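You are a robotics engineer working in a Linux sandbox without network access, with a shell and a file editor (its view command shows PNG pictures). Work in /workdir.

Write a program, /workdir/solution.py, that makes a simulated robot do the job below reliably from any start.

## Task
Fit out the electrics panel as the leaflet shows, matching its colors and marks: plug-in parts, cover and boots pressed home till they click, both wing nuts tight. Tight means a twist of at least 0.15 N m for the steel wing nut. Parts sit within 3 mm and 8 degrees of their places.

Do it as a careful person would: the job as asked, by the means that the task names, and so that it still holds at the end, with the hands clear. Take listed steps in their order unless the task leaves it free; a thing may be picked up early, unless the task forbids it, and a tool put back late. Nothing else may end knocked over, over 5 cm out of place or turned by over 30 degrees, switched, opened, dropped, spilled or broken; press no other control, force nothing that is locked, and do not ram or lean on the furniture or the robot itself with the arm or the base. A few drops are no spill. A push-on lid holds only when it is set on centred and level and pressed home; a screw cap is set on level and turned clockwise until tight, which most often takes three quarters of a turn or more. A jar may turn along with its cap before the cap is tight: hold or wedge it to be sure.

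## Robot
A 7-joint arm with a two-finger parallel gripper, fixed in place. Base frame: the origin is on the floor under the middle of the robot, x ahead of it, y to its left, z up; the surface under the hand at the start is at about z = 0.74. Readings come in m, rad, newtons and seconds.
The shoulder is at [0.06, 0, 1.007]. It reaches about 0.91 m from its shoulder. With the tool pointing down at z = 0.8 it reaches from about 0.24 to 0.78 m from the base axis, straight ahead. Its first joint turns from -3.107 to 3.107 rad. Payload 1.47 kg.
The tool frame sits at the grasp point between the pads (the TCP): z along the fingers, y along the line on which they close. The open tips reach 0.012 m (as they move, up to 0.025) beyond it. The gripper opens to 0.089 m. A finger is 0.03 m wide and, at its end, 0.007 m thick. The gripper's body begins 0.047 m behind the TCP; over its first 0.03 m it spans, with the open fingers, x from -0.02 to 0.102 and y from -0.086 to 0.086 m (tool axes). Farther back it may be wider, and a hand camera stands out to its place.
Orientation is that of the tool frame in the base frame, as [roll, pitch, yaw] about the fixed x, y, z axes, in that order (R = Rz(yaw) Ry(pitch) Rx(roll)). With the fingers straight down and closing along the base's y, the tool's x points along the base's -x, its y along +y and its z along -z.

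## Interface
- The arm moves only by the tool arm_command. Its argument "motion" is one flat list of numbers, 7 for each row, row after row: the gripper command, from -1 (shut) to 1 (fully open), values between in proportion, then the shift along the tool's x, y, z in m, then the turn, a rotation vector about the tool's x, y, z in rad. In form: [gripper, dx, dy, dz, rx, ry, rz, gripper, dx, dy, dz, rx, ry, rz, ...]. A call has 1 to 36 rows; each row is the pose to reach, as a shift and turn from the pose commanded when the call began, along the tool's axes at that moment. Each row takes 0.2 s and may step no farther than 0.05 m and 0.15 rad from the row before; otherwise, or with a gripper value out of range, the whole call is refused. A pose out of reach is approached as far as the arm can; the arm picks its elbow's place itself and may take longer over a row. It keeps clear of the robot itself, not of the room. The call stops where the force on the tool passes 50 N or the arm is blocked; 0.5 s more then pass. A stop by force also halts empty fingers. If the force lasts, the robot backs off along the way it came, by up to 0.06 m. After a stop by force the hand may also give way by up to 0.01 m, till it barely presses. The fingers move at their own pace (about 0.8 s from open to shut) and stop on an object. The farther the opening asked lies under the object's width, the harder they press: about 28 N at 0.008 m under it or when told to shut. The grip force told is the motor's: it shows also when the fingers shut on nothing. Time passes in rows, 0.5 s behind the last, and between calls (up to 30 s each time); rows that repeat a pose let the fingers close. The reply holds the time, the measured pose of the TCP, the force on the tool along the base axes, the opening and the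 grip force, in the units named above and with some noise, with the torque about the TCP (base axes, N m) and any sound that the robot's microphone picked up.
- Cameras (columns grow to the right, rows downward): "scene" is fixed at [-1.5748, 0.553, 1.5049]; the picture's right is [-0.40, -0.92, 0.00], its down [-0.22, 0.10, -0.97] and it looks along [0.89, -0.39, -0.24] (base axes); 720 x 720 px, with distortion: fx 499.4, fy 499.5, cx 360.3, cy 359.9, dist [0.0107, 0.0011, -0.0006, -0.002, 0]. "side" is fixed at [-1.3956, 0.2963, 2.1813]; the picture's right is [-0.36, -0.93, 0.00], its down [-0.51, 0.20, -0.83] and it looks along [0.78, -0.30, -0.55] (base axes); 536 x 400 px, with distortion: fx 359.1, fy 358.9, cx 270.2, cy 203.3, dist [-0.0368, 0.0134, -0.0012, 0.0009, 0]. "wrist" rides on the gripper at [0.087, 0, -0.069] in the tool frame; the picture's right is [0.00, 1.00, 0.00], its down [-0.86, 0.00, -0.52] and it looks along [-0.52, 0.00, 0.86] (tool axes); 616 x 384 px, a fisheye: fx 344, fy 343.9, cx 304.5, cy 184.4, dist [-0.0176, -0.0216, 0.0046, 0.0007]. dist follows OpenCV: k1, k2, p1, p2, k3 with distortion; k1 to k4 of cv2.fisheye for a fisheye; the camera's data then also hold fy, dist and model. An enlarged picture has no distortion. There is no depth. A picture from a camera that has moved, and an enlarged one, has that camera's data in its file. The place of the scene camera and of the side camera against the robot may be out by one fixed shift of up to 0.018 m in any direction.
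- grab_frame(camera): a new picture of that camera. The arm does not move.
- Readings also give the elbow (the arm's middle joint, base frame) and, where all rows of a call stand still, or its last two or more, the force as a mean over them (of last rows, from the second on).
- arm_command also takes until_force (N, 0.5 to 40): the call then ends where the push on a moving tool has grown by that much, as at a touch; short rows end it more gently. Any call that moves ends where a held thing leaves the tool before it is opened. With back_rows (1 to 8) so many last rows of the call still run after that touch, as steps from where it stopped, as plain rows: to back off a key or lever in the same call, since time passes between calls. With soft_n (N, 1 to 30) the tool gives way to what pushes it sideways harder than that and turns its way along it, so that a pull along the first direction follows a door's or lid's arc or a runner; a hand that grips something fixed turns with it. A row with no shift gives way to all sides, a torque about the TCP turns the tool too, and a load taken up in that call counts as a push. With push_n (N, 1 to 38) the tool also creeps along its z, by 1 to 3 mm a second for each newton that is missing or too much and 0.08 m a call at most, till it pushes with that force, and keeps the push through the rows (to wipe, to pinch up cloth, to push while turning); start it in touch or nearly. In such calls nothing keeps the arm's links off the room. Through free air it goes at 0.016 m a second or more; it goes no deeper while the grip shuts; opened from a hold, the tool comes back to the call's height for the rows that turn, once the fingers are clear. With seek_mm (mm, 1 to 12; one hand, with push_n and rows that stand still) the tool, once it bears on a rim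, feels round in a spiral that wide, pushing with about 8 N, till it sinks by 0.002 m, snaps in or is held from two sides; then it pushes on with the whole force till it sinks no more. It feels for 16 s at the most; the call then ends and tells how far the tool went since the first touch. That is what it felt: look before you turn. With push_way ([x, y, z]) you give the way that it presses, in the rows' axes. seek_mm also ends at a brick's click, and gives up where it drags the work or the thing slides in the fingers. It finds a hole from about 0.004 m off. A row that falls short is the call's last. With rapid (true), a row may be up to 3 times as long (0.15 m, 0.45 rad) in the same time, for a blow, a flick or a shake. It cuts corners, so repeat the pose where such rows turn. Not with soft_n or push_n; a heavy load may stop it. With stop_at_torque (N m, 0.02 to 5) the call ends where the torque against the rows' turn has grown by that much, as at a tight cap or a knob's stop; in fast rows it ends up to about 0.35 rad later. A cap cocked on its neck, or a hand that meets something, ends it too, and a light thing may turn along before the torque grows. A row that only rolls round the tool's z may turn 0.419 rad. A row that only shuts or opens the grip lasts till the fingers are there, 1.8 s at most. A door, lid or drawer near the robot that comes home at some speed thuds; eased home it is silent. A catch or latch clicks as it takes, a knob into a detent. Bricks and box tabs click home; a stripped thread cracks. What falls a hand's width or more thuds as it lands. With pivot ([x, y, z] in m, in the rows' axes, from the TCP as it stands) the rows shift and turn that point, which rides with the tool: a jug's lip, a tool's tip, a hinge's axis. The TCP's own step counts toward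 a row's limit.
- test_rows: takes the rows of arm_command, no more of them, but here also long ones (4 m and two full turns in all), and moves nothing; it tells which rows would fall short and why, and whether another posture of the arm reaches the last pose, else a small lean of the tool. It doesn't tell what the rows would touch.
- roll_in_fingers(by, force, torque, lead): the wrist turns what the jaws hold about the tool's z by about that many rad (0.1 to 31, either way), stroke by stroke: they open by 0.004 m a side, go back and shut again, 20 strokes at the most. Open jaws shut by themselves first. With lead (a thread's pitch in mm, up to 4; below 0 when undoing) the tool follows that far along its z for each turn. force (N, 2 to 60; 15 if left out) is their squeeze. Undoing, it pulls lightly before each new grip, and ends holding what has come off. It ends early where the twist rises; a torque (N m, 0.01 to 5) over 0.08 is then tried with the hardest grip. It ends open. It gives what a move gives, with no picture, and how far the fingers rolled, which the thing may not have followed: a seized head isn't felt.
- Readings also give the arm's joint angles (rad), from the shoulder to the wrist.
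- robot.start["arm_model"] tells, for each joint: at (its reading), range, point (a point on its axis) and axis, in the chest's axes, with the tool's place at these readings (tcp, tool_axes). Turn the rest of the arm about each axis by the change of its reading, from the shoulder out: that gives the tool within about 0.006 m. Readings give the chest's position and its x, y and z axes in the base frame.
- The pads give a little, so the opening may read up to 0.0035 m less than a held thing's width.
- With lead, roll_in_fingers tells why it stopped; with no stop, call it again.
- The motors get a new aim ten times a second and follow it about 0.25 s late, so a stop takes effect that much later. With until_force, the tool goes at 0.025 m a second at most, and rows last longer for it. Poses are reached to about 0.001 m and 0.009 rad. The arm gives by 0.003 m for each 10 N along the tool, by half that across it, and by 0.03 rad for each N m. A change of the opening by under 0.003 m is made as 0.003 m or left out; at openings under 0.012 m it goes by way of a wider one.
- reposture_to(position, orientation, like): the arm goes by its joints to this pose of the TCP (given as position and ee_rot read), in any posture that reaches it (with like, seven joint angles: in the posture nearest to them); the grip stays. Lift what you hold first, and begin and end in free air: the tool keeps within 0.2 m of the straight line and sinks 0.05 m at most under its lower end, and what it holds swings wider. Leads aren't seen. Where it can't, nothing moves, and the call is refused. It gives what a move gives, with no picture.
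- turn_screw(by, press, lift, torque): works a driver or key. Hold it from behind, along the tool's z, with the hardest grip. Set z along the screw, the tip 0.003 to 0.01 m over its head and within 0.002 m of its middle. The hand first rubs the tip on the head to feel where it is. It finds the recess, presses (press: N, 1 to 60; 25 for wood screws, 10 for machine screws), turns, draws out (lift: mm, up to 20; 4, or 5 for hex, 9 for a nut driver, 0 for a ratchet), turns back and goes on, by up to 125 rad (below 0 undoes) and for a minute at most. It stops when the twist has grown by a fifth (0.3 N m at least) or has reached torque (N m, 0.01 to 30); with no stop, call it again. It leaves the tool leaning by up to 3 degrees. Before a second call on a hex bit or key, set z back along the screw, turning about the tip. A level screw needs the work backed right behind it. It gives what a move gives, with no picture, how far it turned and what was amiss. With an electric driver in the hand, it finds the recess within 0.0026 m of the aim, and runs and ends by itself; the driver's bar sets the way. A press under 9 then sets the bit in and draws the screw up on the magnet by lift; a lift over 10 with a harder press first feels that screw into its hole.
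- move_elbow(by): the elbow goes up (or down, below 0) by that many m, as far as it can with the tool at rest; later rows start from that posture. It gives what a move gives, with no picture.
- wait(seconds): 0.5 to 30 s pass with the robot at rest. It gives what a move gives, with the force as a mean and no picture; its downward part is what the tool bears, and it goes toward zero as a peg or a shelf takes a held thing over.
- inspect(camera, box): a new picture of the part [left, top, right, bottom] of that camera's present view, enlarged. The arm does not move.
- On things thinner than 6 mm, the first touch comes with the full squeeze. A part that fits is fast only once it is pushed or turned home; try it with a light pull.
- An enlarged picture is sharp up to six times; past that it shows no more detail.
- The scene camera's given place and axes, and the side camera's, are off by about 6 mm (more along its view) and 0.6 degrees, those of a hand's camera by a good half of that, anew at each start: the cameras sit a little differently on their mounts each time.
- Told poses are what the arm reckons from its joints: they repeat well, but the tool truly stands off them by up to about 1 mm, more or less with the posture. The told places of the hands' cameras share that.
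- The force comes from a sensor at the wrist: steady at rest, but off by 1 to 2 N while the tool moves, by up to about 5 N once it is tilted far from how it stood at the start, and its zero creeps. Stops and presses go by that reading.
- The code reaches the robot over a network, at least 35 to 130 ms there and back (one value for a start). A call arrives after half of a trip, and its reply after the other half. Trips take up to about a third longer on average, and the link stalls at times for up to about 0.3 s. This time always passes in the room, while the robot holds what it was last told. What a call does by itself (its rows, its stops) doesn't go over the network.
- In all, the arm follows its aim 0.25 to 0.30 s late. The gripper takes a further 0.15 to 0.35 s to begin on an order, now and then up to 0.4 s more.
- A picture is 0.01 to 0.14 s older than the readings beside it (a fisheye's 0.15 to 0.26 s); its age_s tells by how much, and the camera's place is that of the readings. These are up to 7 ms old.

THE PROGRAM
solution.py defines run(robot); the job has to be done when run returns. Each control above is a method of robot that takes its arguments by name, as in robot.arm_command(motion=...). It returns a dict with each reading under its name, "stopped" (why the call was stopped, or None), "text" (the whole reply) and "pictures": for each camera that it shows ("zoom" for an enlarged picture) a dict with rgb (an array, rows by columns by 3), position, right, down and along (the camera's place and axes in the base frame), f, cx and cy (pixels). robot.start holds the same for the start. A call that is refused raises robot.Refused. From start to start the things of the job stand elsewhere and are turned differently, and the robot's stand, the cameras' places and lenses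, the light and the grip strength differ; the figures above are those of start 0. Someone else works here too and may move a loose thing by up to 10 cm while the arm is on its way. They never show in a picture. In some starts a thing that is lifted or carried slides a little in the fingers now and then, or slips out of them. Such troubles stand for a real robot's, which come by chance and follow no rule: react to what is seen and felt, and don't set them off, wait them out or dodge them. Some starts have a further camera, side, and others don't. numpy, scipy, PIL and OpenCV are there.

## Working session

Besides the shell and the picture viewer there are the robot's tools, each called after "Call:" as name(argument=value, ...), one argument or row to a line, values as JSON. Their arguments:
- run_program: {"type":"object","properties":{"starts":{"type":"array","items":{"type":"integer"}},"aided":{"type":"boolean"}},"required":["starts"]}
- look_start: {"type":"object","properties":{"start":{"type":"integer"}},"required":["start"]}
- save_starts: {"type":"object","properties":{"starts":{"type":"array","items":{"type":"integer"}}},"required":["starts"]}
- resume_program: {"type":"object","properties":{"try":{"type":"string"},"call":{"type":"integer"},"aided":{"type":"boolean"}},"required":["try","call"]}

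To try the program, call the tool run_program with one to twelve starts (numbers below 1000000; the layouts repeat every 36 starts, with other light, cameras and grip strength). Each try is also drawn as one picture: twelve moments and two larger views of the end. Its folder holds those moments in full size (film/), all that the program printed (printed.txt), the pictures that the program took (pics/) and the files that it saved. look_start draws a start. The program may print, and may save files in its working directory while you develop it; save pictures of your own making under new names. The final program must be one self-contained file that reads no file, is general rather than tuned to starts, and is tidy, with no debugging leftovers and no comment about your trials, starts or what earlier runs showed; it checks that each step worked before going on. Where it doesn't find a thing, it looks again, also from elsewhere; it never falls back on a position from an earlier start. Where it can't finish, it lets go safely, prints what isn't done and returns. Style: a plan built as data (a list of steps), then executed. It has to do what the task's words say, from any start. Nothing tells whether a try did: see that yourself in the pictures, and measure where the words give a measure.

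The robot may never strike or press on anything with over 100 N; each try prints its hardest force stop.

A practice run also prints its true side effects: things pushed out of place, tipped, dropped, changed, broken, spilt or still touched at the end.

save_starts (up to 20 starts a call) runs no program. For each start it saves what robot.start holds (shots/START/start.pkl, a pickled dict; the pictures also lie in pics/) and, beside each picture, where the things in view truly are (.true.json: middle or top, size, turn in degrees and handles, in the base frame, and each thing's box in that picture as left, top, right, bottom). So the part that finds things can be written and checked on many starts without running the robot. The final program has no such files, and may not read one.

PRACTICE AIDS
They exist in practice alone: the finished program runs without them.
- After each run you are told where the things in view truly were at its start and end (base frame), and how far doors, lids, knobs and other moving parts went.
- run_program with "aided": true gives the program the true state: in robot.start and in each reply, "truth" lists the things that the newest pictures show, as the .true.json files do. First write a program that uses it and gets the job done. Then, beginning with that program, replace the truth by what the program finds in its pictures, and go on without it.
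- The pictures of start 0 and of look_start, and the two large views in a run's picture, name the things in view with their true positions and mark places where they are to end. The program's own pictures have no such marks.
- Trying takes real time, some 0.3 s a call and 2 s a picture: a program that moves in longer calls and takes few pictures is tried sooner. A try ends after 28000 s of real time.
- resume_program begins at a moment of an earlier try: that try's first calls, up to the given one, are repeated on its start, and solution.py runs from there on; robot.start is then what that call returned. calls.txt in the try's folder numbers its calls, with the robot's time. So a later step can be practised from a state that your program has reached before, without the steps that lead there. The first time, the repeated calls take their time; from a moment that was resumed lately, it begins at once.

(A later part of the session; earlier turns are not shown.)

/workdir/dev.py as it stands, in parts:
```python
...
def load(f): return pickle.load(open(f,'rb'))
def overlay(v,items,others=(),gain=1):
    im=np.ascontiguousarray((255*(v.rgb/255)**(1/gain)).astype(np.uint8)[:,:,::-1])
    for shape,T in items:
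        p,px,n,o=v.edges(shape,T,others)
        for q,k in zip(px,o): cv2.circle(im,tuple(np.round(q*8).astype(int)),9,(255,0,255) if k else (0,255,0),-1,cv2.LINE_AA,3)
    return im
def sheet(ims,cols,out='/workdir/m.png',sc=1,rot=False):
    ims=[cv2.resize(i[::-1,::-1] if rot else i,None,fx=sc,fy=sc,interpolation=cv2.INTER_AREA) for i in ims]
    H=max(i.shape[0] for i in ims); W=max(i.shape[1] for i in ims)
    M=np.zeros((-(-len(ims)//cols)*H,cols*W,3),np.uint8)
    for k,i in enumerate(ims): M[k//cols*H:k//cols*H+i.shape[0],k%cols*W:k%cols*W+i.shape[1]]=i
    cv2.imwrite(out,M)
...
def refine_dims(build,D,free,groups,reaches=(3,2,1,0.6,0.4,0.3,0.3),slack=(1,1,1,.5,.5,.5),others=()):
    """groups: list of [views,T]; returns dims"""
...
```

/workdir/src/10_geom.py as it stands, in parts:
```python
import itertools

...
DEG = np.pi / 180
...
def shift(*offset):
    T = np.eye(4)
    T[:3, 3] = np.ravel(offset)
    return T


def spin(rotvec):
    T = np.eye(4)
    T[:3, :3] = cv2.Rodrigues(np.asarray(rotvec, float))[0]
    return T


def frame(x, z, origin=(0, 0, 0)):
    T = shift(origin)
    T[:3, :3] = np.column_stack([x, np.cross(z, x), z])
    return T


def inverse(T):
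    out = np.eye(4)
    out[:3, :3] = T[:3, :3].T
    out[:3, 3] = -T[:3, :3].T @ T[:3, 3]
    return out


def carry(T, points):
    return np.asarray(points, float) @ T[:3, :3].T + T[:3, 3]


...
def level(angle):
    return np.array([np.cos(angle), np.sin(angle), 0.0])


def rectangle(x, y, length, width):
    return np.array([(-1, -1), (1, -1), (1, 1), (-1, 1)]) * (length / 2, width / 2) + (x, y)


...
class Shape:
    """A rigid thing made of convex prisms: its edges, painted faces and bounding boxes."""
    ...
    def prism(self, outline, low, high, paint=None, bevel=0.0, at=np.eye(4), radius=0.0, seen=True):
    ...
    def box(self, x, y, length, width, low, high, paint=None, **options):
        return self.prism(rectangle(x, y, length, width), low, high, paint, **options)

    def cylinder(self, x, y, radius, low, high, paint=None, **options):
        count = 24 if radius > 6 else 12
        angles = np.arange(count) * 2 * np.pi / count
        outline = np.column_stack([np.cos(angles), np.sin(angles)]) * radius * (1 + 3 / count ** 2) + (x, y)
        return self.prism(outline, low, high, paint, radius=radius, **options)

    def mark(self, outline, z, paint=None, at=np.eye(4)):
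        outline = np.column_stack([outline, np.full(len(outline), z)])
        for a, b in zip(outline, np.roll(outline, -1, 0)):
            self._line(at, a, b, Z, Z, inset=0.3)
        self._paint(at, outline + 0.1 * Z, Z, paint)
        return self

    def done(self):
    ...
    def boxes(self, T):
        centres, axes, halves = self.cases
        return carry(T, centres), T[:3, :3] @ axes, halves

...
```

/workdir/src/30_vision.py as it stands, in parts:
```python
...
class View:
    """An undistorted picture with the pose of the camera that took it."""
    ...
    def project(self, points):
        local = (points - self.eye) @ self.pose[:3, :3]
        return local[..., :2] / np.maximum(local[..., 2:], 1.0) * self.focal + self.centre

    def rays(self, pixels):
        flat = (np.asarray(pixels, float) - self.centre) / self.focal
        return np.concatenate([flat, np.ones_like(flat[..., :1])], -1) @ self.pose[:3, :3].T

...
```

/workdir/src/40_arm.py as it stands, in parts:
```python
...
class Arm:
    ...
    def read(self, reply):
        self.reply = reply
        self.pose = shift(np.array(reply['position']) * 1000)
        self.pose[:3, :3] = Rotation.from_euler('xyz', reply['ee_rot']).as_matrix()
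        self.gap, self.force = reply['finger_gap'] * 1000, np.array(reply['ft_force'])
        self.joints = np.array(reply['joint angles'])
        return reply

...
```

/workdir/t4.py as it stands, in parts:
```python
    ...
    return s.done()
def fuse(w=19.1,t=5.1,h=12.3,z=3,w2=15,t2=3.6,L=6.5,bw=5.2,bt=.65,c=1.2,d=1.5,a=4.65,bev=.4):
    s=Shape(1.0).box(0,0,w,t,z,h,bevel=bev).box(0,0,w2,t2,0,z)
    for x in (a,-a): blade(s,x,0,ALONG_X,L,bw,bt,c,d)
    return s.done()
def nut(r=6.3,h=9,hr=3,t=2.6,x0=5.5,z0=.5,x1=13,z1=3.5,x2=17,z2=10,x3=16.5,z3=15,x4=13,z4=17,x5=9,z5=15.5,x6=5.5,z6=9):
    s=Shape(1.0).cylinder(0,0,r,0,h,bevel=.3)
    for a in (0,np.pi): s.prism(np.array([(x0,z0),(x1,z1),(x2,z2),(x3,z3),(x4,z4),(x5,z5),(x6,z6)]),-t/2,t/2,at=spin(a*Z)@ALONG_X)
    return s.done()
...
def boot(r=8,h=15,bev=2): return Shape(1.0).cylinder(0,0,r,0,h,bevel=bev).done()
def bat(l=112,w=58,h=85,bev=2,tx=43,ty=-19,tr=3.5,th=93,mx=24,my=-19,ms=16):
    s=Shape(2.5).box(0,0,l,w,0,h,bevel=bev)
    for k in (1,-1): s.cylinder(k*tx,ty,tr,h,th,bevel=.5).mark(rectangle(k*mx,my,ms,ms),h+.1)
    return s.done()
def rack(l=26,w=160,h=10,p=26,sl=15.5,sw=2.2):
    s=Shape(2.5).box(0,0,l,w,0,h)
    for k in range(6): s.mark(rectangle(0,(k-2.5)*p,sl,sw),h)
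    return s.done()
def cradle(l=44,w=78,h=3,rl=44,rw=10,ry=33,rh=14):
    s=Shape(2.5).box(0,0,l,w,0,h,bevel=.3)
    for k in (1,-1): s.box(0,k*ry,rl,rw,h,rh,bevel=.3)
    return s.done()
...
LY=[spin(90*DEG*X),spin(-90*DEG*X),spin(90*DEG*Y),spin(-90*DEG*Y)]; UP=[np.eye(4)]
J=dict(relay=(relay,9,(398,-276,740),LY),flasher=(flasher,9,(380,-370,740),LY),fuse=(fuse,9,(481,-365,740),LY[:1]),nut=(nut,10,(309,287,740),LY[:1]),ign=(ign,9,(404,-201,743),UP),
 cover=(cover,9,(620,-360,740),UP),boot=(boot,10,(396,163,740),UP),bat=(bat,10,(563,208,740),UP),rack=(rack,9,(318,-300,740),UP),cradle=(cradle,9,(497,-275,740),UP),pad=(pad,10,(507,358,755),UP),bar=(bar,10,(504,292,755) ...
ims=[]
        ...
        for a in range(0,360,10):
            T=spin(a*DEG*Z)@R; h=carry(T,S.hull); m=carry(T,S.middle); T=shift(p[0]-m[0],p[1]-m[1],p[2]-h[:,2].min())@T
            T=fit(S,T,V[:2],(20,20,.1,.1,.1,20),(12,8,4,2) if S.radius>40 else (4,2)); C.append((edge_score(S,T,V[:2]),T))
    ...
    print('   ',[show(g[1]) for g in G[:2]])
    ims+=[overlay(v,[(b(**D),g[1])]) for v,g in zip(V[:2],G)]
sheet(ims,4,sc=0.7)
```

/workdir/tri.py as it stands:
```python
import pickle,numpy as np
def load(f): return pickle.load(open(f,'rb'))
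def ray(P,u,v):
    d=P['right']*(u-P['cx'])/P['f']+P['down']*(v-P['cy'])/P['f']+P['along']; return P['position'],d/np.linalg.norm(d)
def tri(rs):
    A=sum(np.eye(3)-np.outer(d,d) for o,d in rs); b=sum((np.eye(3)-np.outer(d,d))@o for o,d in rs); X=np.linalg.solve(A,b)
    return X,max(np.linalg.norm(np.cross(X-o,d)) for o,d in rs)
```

View /workdir/m.png

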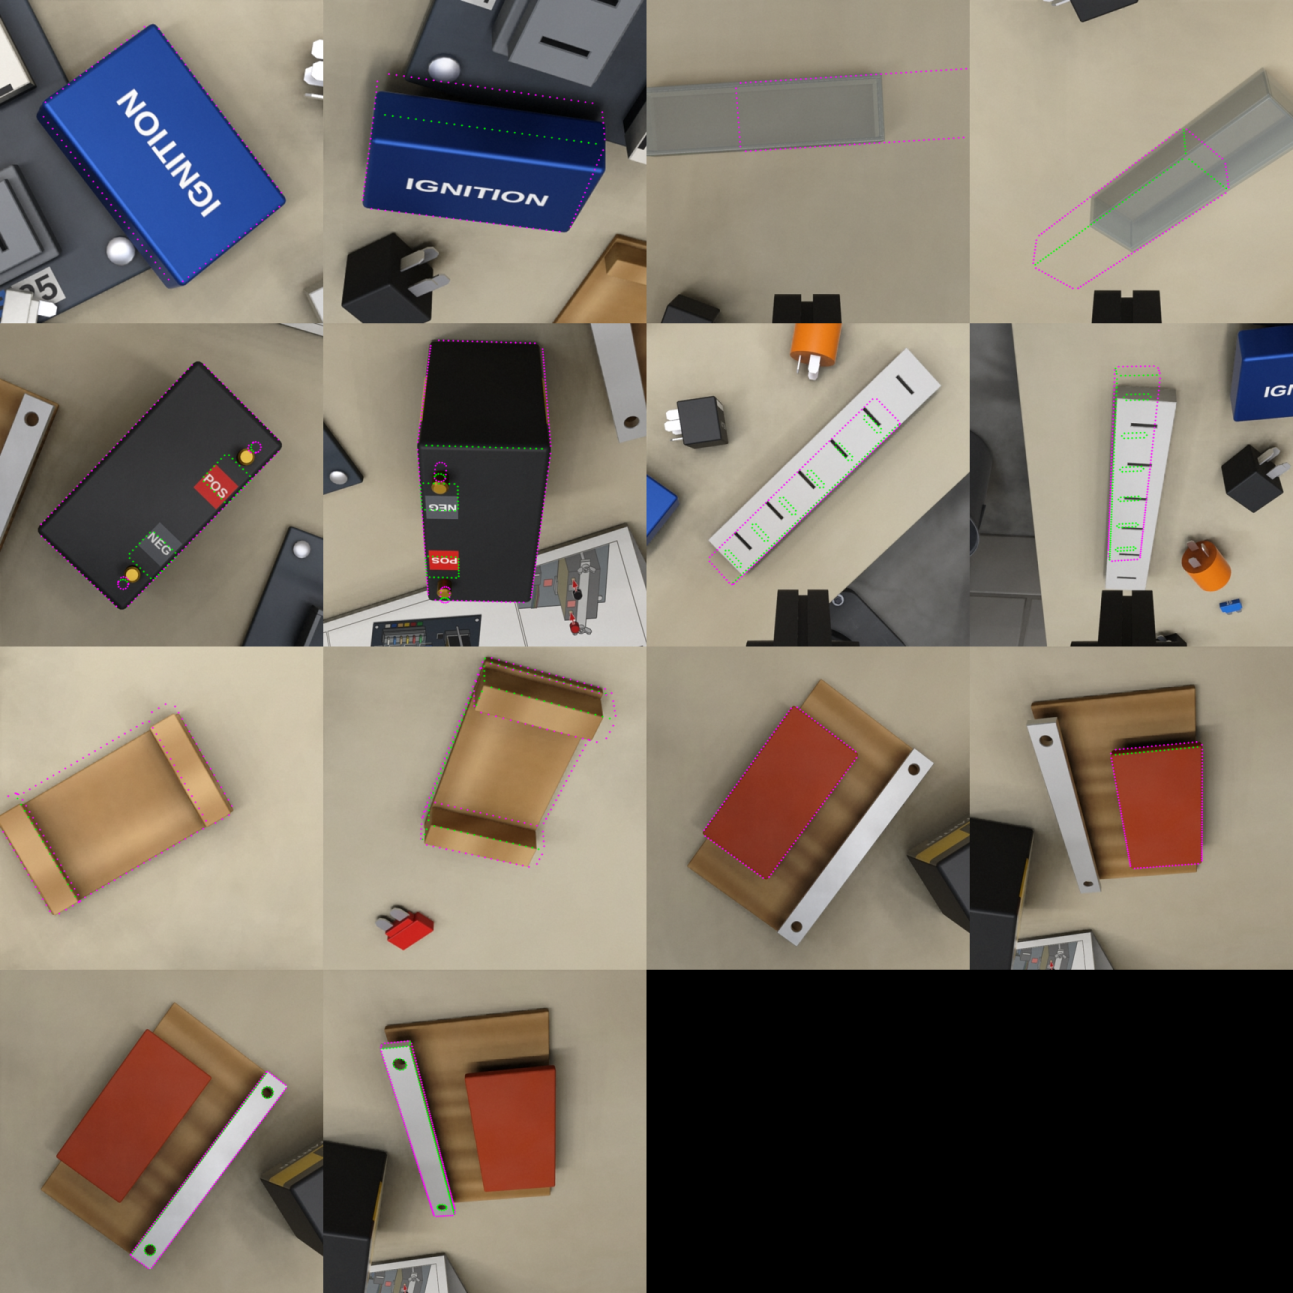

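View /workdir/m2.png

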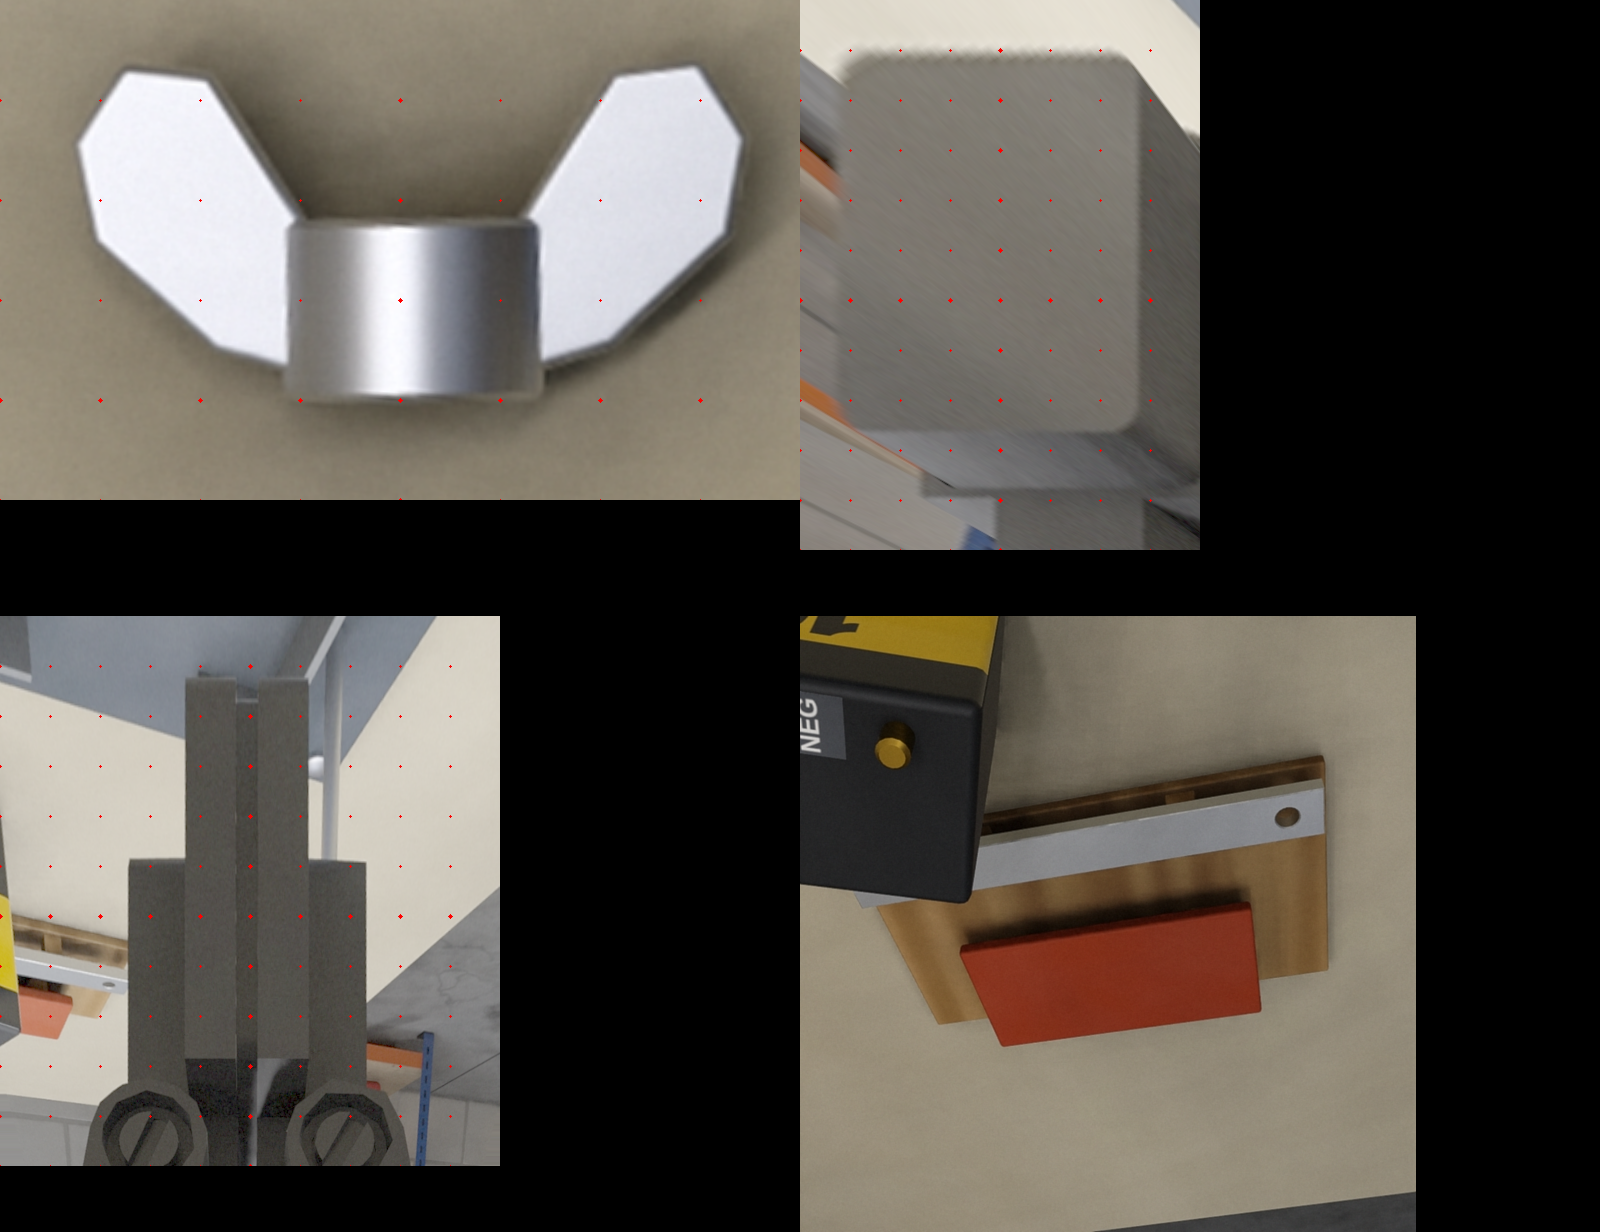

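```bash
cd /workdir; python3 - <<'E'
s=open('t4.py').read()
s=s.replace("t=2.6,x0=5.5,z0=.5,x1=13,z1=3.5,x2=17,z2=10,x3=16.5,z3=15,x4=13,z4=17,x5=9,z5=15.5,x6=5.5,z6=9","t=3,x0=5.5,z0=1.4,x1=10,z1=2.6,x2=15.9,z2=8,x3=16.8,z3=13,x4=14.4,z4=16.9,x5=10,z5=16.4,x6=5.5,z6=9").replace("nut(r=6.3","nut(r=6.5")
s=s.replace("tx=43,ty=-19,tr=3.5,th=93,mx=24,my=-19","tx=39,ty=-18,tr=3.5,th=93,mx=20,my=-18").replace("l=26,w=160,h=10,p=26","l=30,w=172,h=10,p=28").replace("l=44,w=78,h=3,rl=44,rw=10,ry=33,rh=14","l=40,w=76,h=3,rl=40,rw=10,ry=32,rh=13")
s=s.replace("(620,-360,740)","(615,-310,740)").replace("(318,-300,740)","(312,-315,740)").replace("(497,-275,740)","(497,-275,740)").replace("(404,-201,743),UP","(404,-199,745),[spin(17*DEG*Y)]").replace("p[2]-h[:,2].min()","p[2]-h[:,2].min()-(5 if n=='ign' else 0)")
s=s.replace("w2=15,t2=3.6","w2=14.4,t2=4")
s=s.replace("ims+=[overlay(v,[(b(**D),g[1])]) for v,g in zip(V[:2],G)]","ims+=[overlay(v,[(b(**D),g[1])]) for v,g in zip(V[1:2],G[1:])]").replace("sheet(ims,4,sc=0.7)","sheet(ims,4,sc=0.6)")
open('t4.py','w').write(s)
E
python3 t4.py nut fuse ign cover bat rack cradle | grep -v '^    '
cat > t6.py <<'E'
exec(open('/workdir/dev.py').read())
mount,TP=load('cal1.pkl')
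ims=[]
for k in range(7):
    P=load(f'runs/009_start1/G{k}.pkl'); v=View(P,mount); g=P['gap']
    def fing(y=g/2,tip=24.,w=15.,x=0.,y0=0.,pt=2.,ft=7.,st=12.8,sz=6.,sw=15.,pl=37.5):
        s=Shape(1.0)
        for k in (1,-1):
            s.box(x,y0+k*(y+(pt+ft)/2),2*w,ft-pt,tip-pl,tip,bevel=.1).box(x,y0+k*(y+(ft+st)/2),2*sw,st-ft,-14,sz)
            c=2; o=np.array([(-w+c,0),(w-c,0),(w,c),(w,pl-c),(w-c,pl),(-w+c,pl),(-w,pl-c),(-w,c)])+(x,tip-pl)
            s.prism(o,-pt/2,pt/2,at=shift(0,y0+k*(y+pt/2),0)@ALONG_X)
        return s.done()
    import inspect
    D={k:v.default for k,v in inspect.signature(fing).parameters.items()}
    if k==0: D['tip']=13;D['sz']=-5
    if k==1: D['tip']=21;D['sz']=3
    print(g,end=' '); G=[[[v],P['tool']]]; D=refine_dims(fing,D,['y','tip','x','y0','ft','st','sz'],G,(2,1.5,1,.6,.4,.3,.3),slack=(1e-3,)*6)
    if k==2: ims.append(overlay(v,[(fing(**D),P['tool'])],gain=2))
    if k==4: ims.append(overlay(v,[(fing(**D),P['tool'])],gain=2))
sheet(ims,2,out='m2.png')
E
python3 t6.py
```

```text
nut 0.74 p=[302.84 281.77 746.47] r=[ 90.34  -1.03 128.23]
{'r': 6.55, 'h': 9.05, 't': 2.88, 'x0': 5.46, 'z0': 1.52, 'x1': 10.08, 'z1': 2.93, 'x2': 15.9, 'z2': 8.34, 'x3': 16.78, 'z3': 13.07, 'x4': 14.39, 'z4': 16.82, 'x5': 10.42, 'z5': 16.13, 'x6': 5.73, 'z6': 9.04} rms 0.111
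fuse 0.87 p=[ 478.68 -363.24  742.38] r=[90.   -0.2  61.95]
{'w': 18.9, 't': 5.06, 'h': 12.33, 'z': 3.01, 'w2': 13.92, 't2': 5.08, 'L': 6.59, 'bw': 5.33, 'bt': 0.85, 'c': 1.39, 'd': 1.66, 'a': 4.59} rms 0.079
ign 0.86 p=[ 404.2  -199.2   747.24] r=[ -0.12  17.23 -79.75]
{'l': 49.52, 'w': 77.71, 'h': 20.14} rms 0.101
cover 0.13 p=[ 612.06 -308.92  739.13] r=[ -0.47  -0.58 154.27]
{'l': 33.61, 'w': 123.0, 'h': 22.86} rms 0.118
bat 0.72 p=[564.46 209.53 739.53] r=[  1.57   0.11 -23.3 ]
{'l': 111.4, 'w': 57.36, 'h': 84.99, 'tx': 38.01, 'ty': -18.65, 'tr': 3.83, 'th': 92.85, 'mx': 19.08, 'my': -18.95, 'ms': 15.22} rms 0.141
rack 0.4 p=[ 315.58 -316.41  740.11] r=[ 0.17 14.6  -0.05]
{'l': 30.02, 'w': 172.16, 'h': 10.15, 'p': 28.08, 'sl': 15.5, 'sw': 2.56} rms 0.134
cradle 0.67 p=[ 495.42 -270.34  739.91] r=[  0.97   0.27 179.27]
{'l': 40.07, 'w': 75.48, 'h': 2.9, 'rl': 39.86, 'rw': 9.88, 'ry': 30.99, 'rh': 13.11} rms 0.122
88.8 {'y': 44.66, 'tip': 13.73, 'x': 0.91, 'y0': 0.2, 'ft': 7.13, 'st': 12.8, 'sz': -5.0} rms 0.149
59.9 {'y': 29.93, 'tip': 19.87, 'x': 1.49, 'y0': -0.37, 'ft': 7.02, 'st': 12.99, 'sz': 3.0} rms 0.090
40.0 {'y': 20.2, 'tip': 23.6, 'x': -0.5, 'y0': -0.4, 'ft': 7.55, 'st': 11.07, 'sz': 5.82} rms 0.076
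28.0 {'y': 14.05, 'tip': 24.07, 'x': 0.29, 'y0': -0.37, 'ft': 7.28, 'st': 11.43, 'sz': 5.92} rms 0.084
18.8 {'y': 9.53, 'tip': 24.32, 'x': 0.29, 'y0': -0.38, 'ft': 7.22, 'st': 11.84, 'sz': 6.27} rms 0.068
3.9 {'y': 2.0, 'tip': 23.84, 'x': 0.21, 'y0': -0.35, 'ft': 7.15, 'st': 12.55, 'sz': 5.93} rms 0.076
0.0 {'y': -0.94, 'tip': 23.18, 'x': 0.17, 'y0': -0.34, 'ft': 7.13, 'st': 12.84, 'sz': 5.56} rms 0.087
```

View /workdir/m.png

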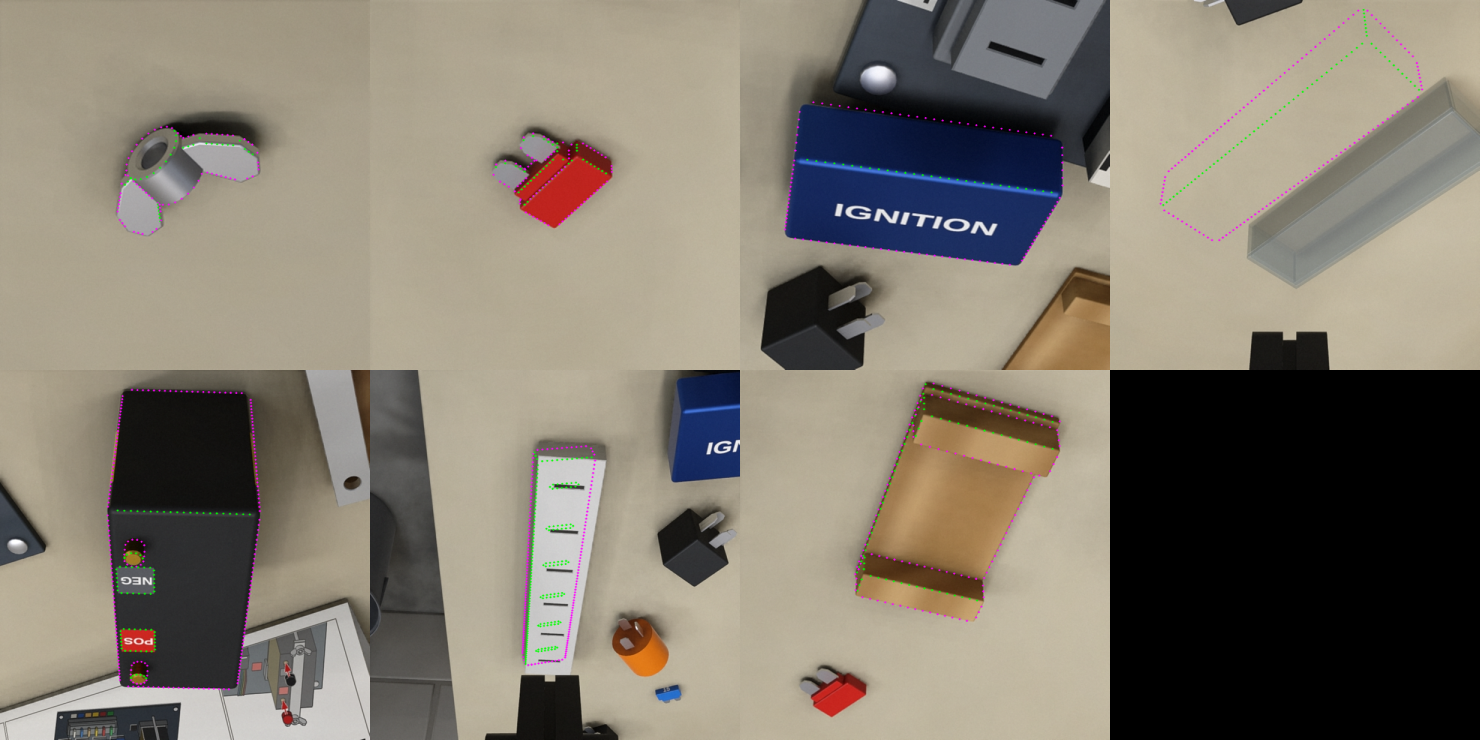

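View /workdir/m2.png

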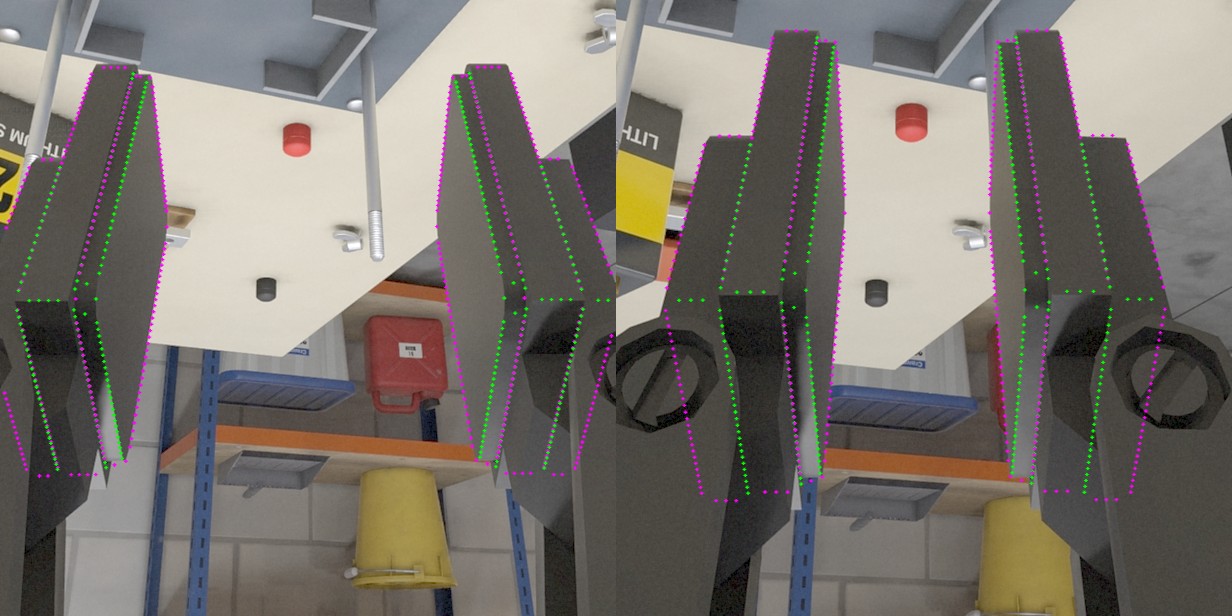

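```bash
cd /workdir
cat > src/20_models.py <<'E'


# ---------------------------------------------------------------- the kit (mm)

DECK, ROD_TOP = 25.1, 118.0
ALONG_X, ALONG_Y = frame(X, -Y), frame(Y, X)
RELAY_BLADES = ((8, 0, ALONG_Y), (0, 8.4, ALONG_X), (0, -8.4, ALONG_X), (-8.4, 0, ALONG_X))
FLASHER_BLADES = ((-8, 0, ALONG_Y), (2, 8.4, ALONG_X), (2, -8.4, ALONG_X))
FUSE_BLADES = ((4.6, 0, ALONG_X), (-4.6, 0, ALONG_X))
WING = np.array([(5.5, 1.5), (10.1, 2.9), (15.9, 8.3), (16.8, 13.1), (14.4, 16.8), (10.4, 16.2), (5.7, 9)])


def panel_shape():
    s = Shape(2.0).box(-0.5, 3, 200, 308, 0, 6, bevel=0.8)
    s.box(58, -59, 54, 84, 6, DECK).mark(rectangle(58, -59, 7.5, 41.5), DECK)
    for k, blades in enumerate([RELAY_BLADES] * 3 + [FLASHER_BLADES]):
        s.box(-6, 11 - 45 * k, 34, 34, 6, DECK).mark(rectangle(-21.4, 11 - 45 * k, 2.5, 22), DECK + 0.3)
        for x, y, way in blades:
            s.mark(rectangle(x - 6, y + 11 - 45 * k, *((7.5, 2.3) if way is ALONG_X else (2.3, 7.5))), DECK)
    s.box(-62, -59.5, 27.7, 117, 17, DECK).box(-62, -59.5, 36, 125, 6, 17, bevel=0.5)
    for k in range(6):
        s.mark(rectangle(-90.5, -12 - 19 * k, 16, 16), 6.1).mark(rectangle(-62, -12 - 19 * k, 15.5, 2.1), DECK)
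    for side in (1, -1):
        s.box(side * 58.5, 95, 3, 66, 6, 21.5).cylinder(side * 70, 95, 3, 6, ROD_TOP, bevel=1.0)
        s.mark(rectangle(side * 44, 50, 16, 16), 6.1)
        for y in (63.5, 126.5):
            s.box(side * 43.5, y, 27, 3, 6, 21.5)
    return s.done()


def with_blades(s, blades, length, width):
    w, tip = width / 2, -length
    outline = np.array([(-w, 0), (-w, tip + 1.8), (1.4 - w, tip), (w - 1.4, tip), (w, tip + 1.8), (w, 0)])
    for x, y, way in blades:
        s.prism(outline, -0.42, 0.42, 'metal', at=shift(x, y, 0) @ way)
    return s.done()


def relay_shape():
    s = Shape(1.5).box(0, 0, 27.9, 27.9, 0, 25, 'black', bevel=1.0).mark(rectangle(-10, 0, 4, 22.2), 25.2, 'white')
    return with_blades(s, RELAY_BLADES, 11, 6.4)


def flasher_shape():
    s = Shape(1.5).cylinder(0, 0, 15, 0, 30, 'orange', bevel=1.2).mark(rectangle(-8.7, 0, 4, 16), 30.2, 'black')
    return with_blades(s, FLASHER_BLADES, 11, 6.4)


def fuse_shape(colour):
    s = Shape(1.0).box(0, 0, 18.95, 5.06, 3, 12.3, colour, bevel=0.4).box(0, 0, 14.4, 4.2, 0, 3, colour)
    return with_blades(s, FUSE_BLADES, 6.6, 5.3)


def nut_shape():
    s = Shape(1.0).cylinder(0, 0, 6.5, 0, 9, 'metal', bevel=0.3)
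    for angle in (0, np.pi):
        s.prism(WING, -1.45, 1.45, 'metal', at=spin(angle * Z) @ ALONG_X)
    return s.done()


def battery_shape():
    s = Shape(2.5).box(0, 0, 111.6, 57.6, 0, 85, 'black', bevel=2.0)
    for side, paint in ((1, 'red'), (-1, None)):
        s.cylinder(side * 38, -18.8, 3.9, 85, 93, bevel=0.6).mark(rectangle(side * 19, -19, 15.2, 15.2), 85.1, paint)
    return s.done()


def bar_shape():
    s = Shape(2.0).box(0, 0, 163.6, 17.8, 0, 6, 'metal')
    ring = 4.1 * np.array([level(a)[:2] for a in np.arange(12) * np.pi / 6])
    for side in (1, -1):
        s.mark(ring + (side * 70, 0), 6).mark(ring + (side * 70, 0), 0, at=spin(np.pi * X))
    return s.done()


def rack_shape():
    s = Shape(2.5).box(0, 0, 30, 172, 0, 10, 'white')
    for k in range(6):
        s.mark(rectangle(0, 28 * (k - 2.5), 15.5, 2.4), 10)
    return s.done()


def cradle_shape():
    s = Shape(2.5).box(0, 0, 40, 76, 0, 3, 'wood', bevel=0.3)
    for side in (1, -1):
        s.box(0, side * 31, 40, 10, 3, 13, 'wood', bevel=0.3)
    return s.done()


def fingertip(gap):
    """How far the fingers reach beyond the tool centre point."""
    return np.sqrt(55 ** 2 - (gap / 2 - 10) ** 2) - 30.7


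@functools.lru_cache(maxsize=64)
def hand_shape(gap):
    s, tip = Shape(1.0), fingertip(gap)
    pad = np.array([(-13, 0), (13, 0), (15, 2), (15, 35.5), (13, 37.5), (-13, 37.5), (-15, 35.5), (-15, 2)])
    for side in (1, -1):
        s.prism(pad + (0, tip - 37.5), -1, 1, at=shift(0, side * (gap / 2 + 1), 0) @ ALONG_X)
        s.box(0, side * (gap / 2 + 4.6), 30, 5.2, tip - 38, tip)
        s.box(0, side * (gap / 2 + 10.6), 16.8, 6.8, tip - 45, tip - 11.5)
        s.box(0, side * (gap / 2 + 10), 31, 16, -50, tip - 38, seen=False)
        s.box(0, side * (gap / 2 + 31), 14, 32, -75, tip - 47, seen=False)
    for x, length, width, low, high in ((0, 42, 104, -80, -47), (0, 74, 100, -150, -80), (-40, 22, 36, -128, -80),
                                        (0, 86, 112, -180, -150), (0, 92, 92, -300, -180)):
        s.box(x, 0, length, width, low, high, seen=False)
    return s.done()


def camera_shape():
    at = shift(87, 0, -69) @ spin(-31.1 * DEG * Y)
    return Shape(9.0).box(0, 0, 24, 24, -12, 12, at=at).box(-38, 0, 60, 10, -12, 2, at=at @ spin(-6 * DEG * Y)).done()


PANEL, CAMERA = panel_shape(), camera_shape()
E
sed -i 's/^import itertools/import functools\nimport itertools/' src/10_geom.py
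cat > t7.py <<'E'
exec(open('/workdir/dev.py').read())
mount,TP=load('cal1.pkl')
ims=[]
for n in ('S20_0','S20_1','S88_0'):
    P=load(f'runs/010_start1/{n}.pkl'); v=View(P); im=np.ascontiguousarray(P['rgb'][:,:,::-1])
    off=np.array([0,0.])
    for S in (hand_shape(round(P['gap'])),CAMERA):
        for c,R,h in zip(*S.boxes(P['tool'])):
            K=np.array(list(itertools.product((-1,1),repeat=3))); px=v.project(c+(K*h)@R.T)
            cv2.polylines(im,[cv2.convexHull(px.astype(np.int32))],True,(0,0,255),1)
    ims.append(im[100:,100:600])
sheet(ims,3)
# rod top
from tri import tri
for k in (1,3):
    v=View(load(f'runs/009_start1/rod{k}.pkl'),mount); px={1:((1195-1008)/.7,(718-504)/.7),3:((1701-1512)/.7,(727-504)/.7)}[k]
    d=v.rays(px); a=carry(TP,((70 if k==1 else -70),95,0)); t=((a-v.eye)[:2]@d[:2])/(d[:2]@d[:2]); print(carry(inverse(TP),v.eye+t*d))
E
python3 t7.py
```

```text
[ 70.21  94.94 111.22]
[-69.76  95.01 110.82]
```

View /workdir/m.png

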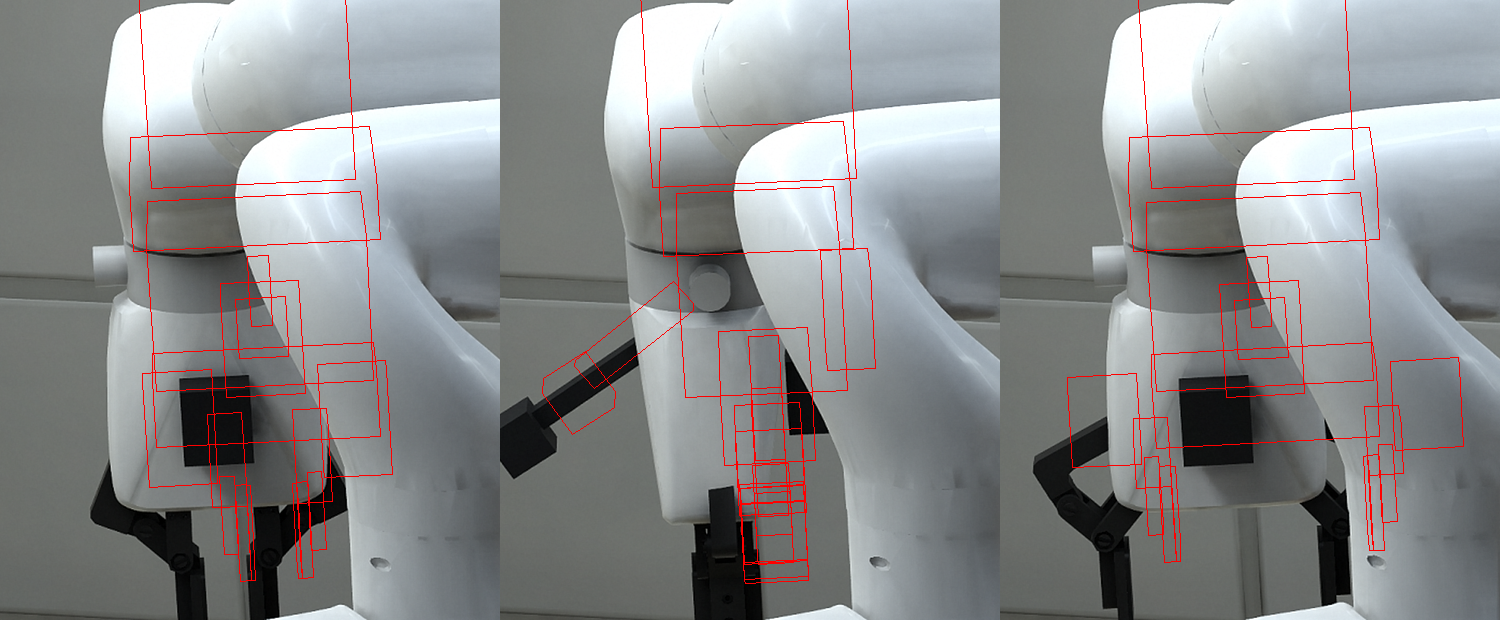

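```bash
cd /workdir && ls && wc -l src/* *.py
```

```text
build.py
cal1.pkl
dev.py
lib0.py
m.png
m2.png
mont.py
pics
runs
shots
solution.py
src
start0
t1.py
t2.py
t3.py
t4.py
t5.py
t6.py
t7.py
tr.py
tri.py
x1.py
xa.py
  209 src/10_geom.py
  116 src/20_models.py
  154 src/30_vision.py
  116 src/40_arm.py
    4 build.py
   40 dev.py
   42 lib0.py
   13 mont.py
  541 solution.py
   11 t1.py
   26 t2.py
   11 t3.py
   60 t4.py
   20 t5.py
   20 t6.py
   17 t7.py
   11 tr.py
    7 tri.py
   18 x1.py
   19 xa.py
 1455 total
```

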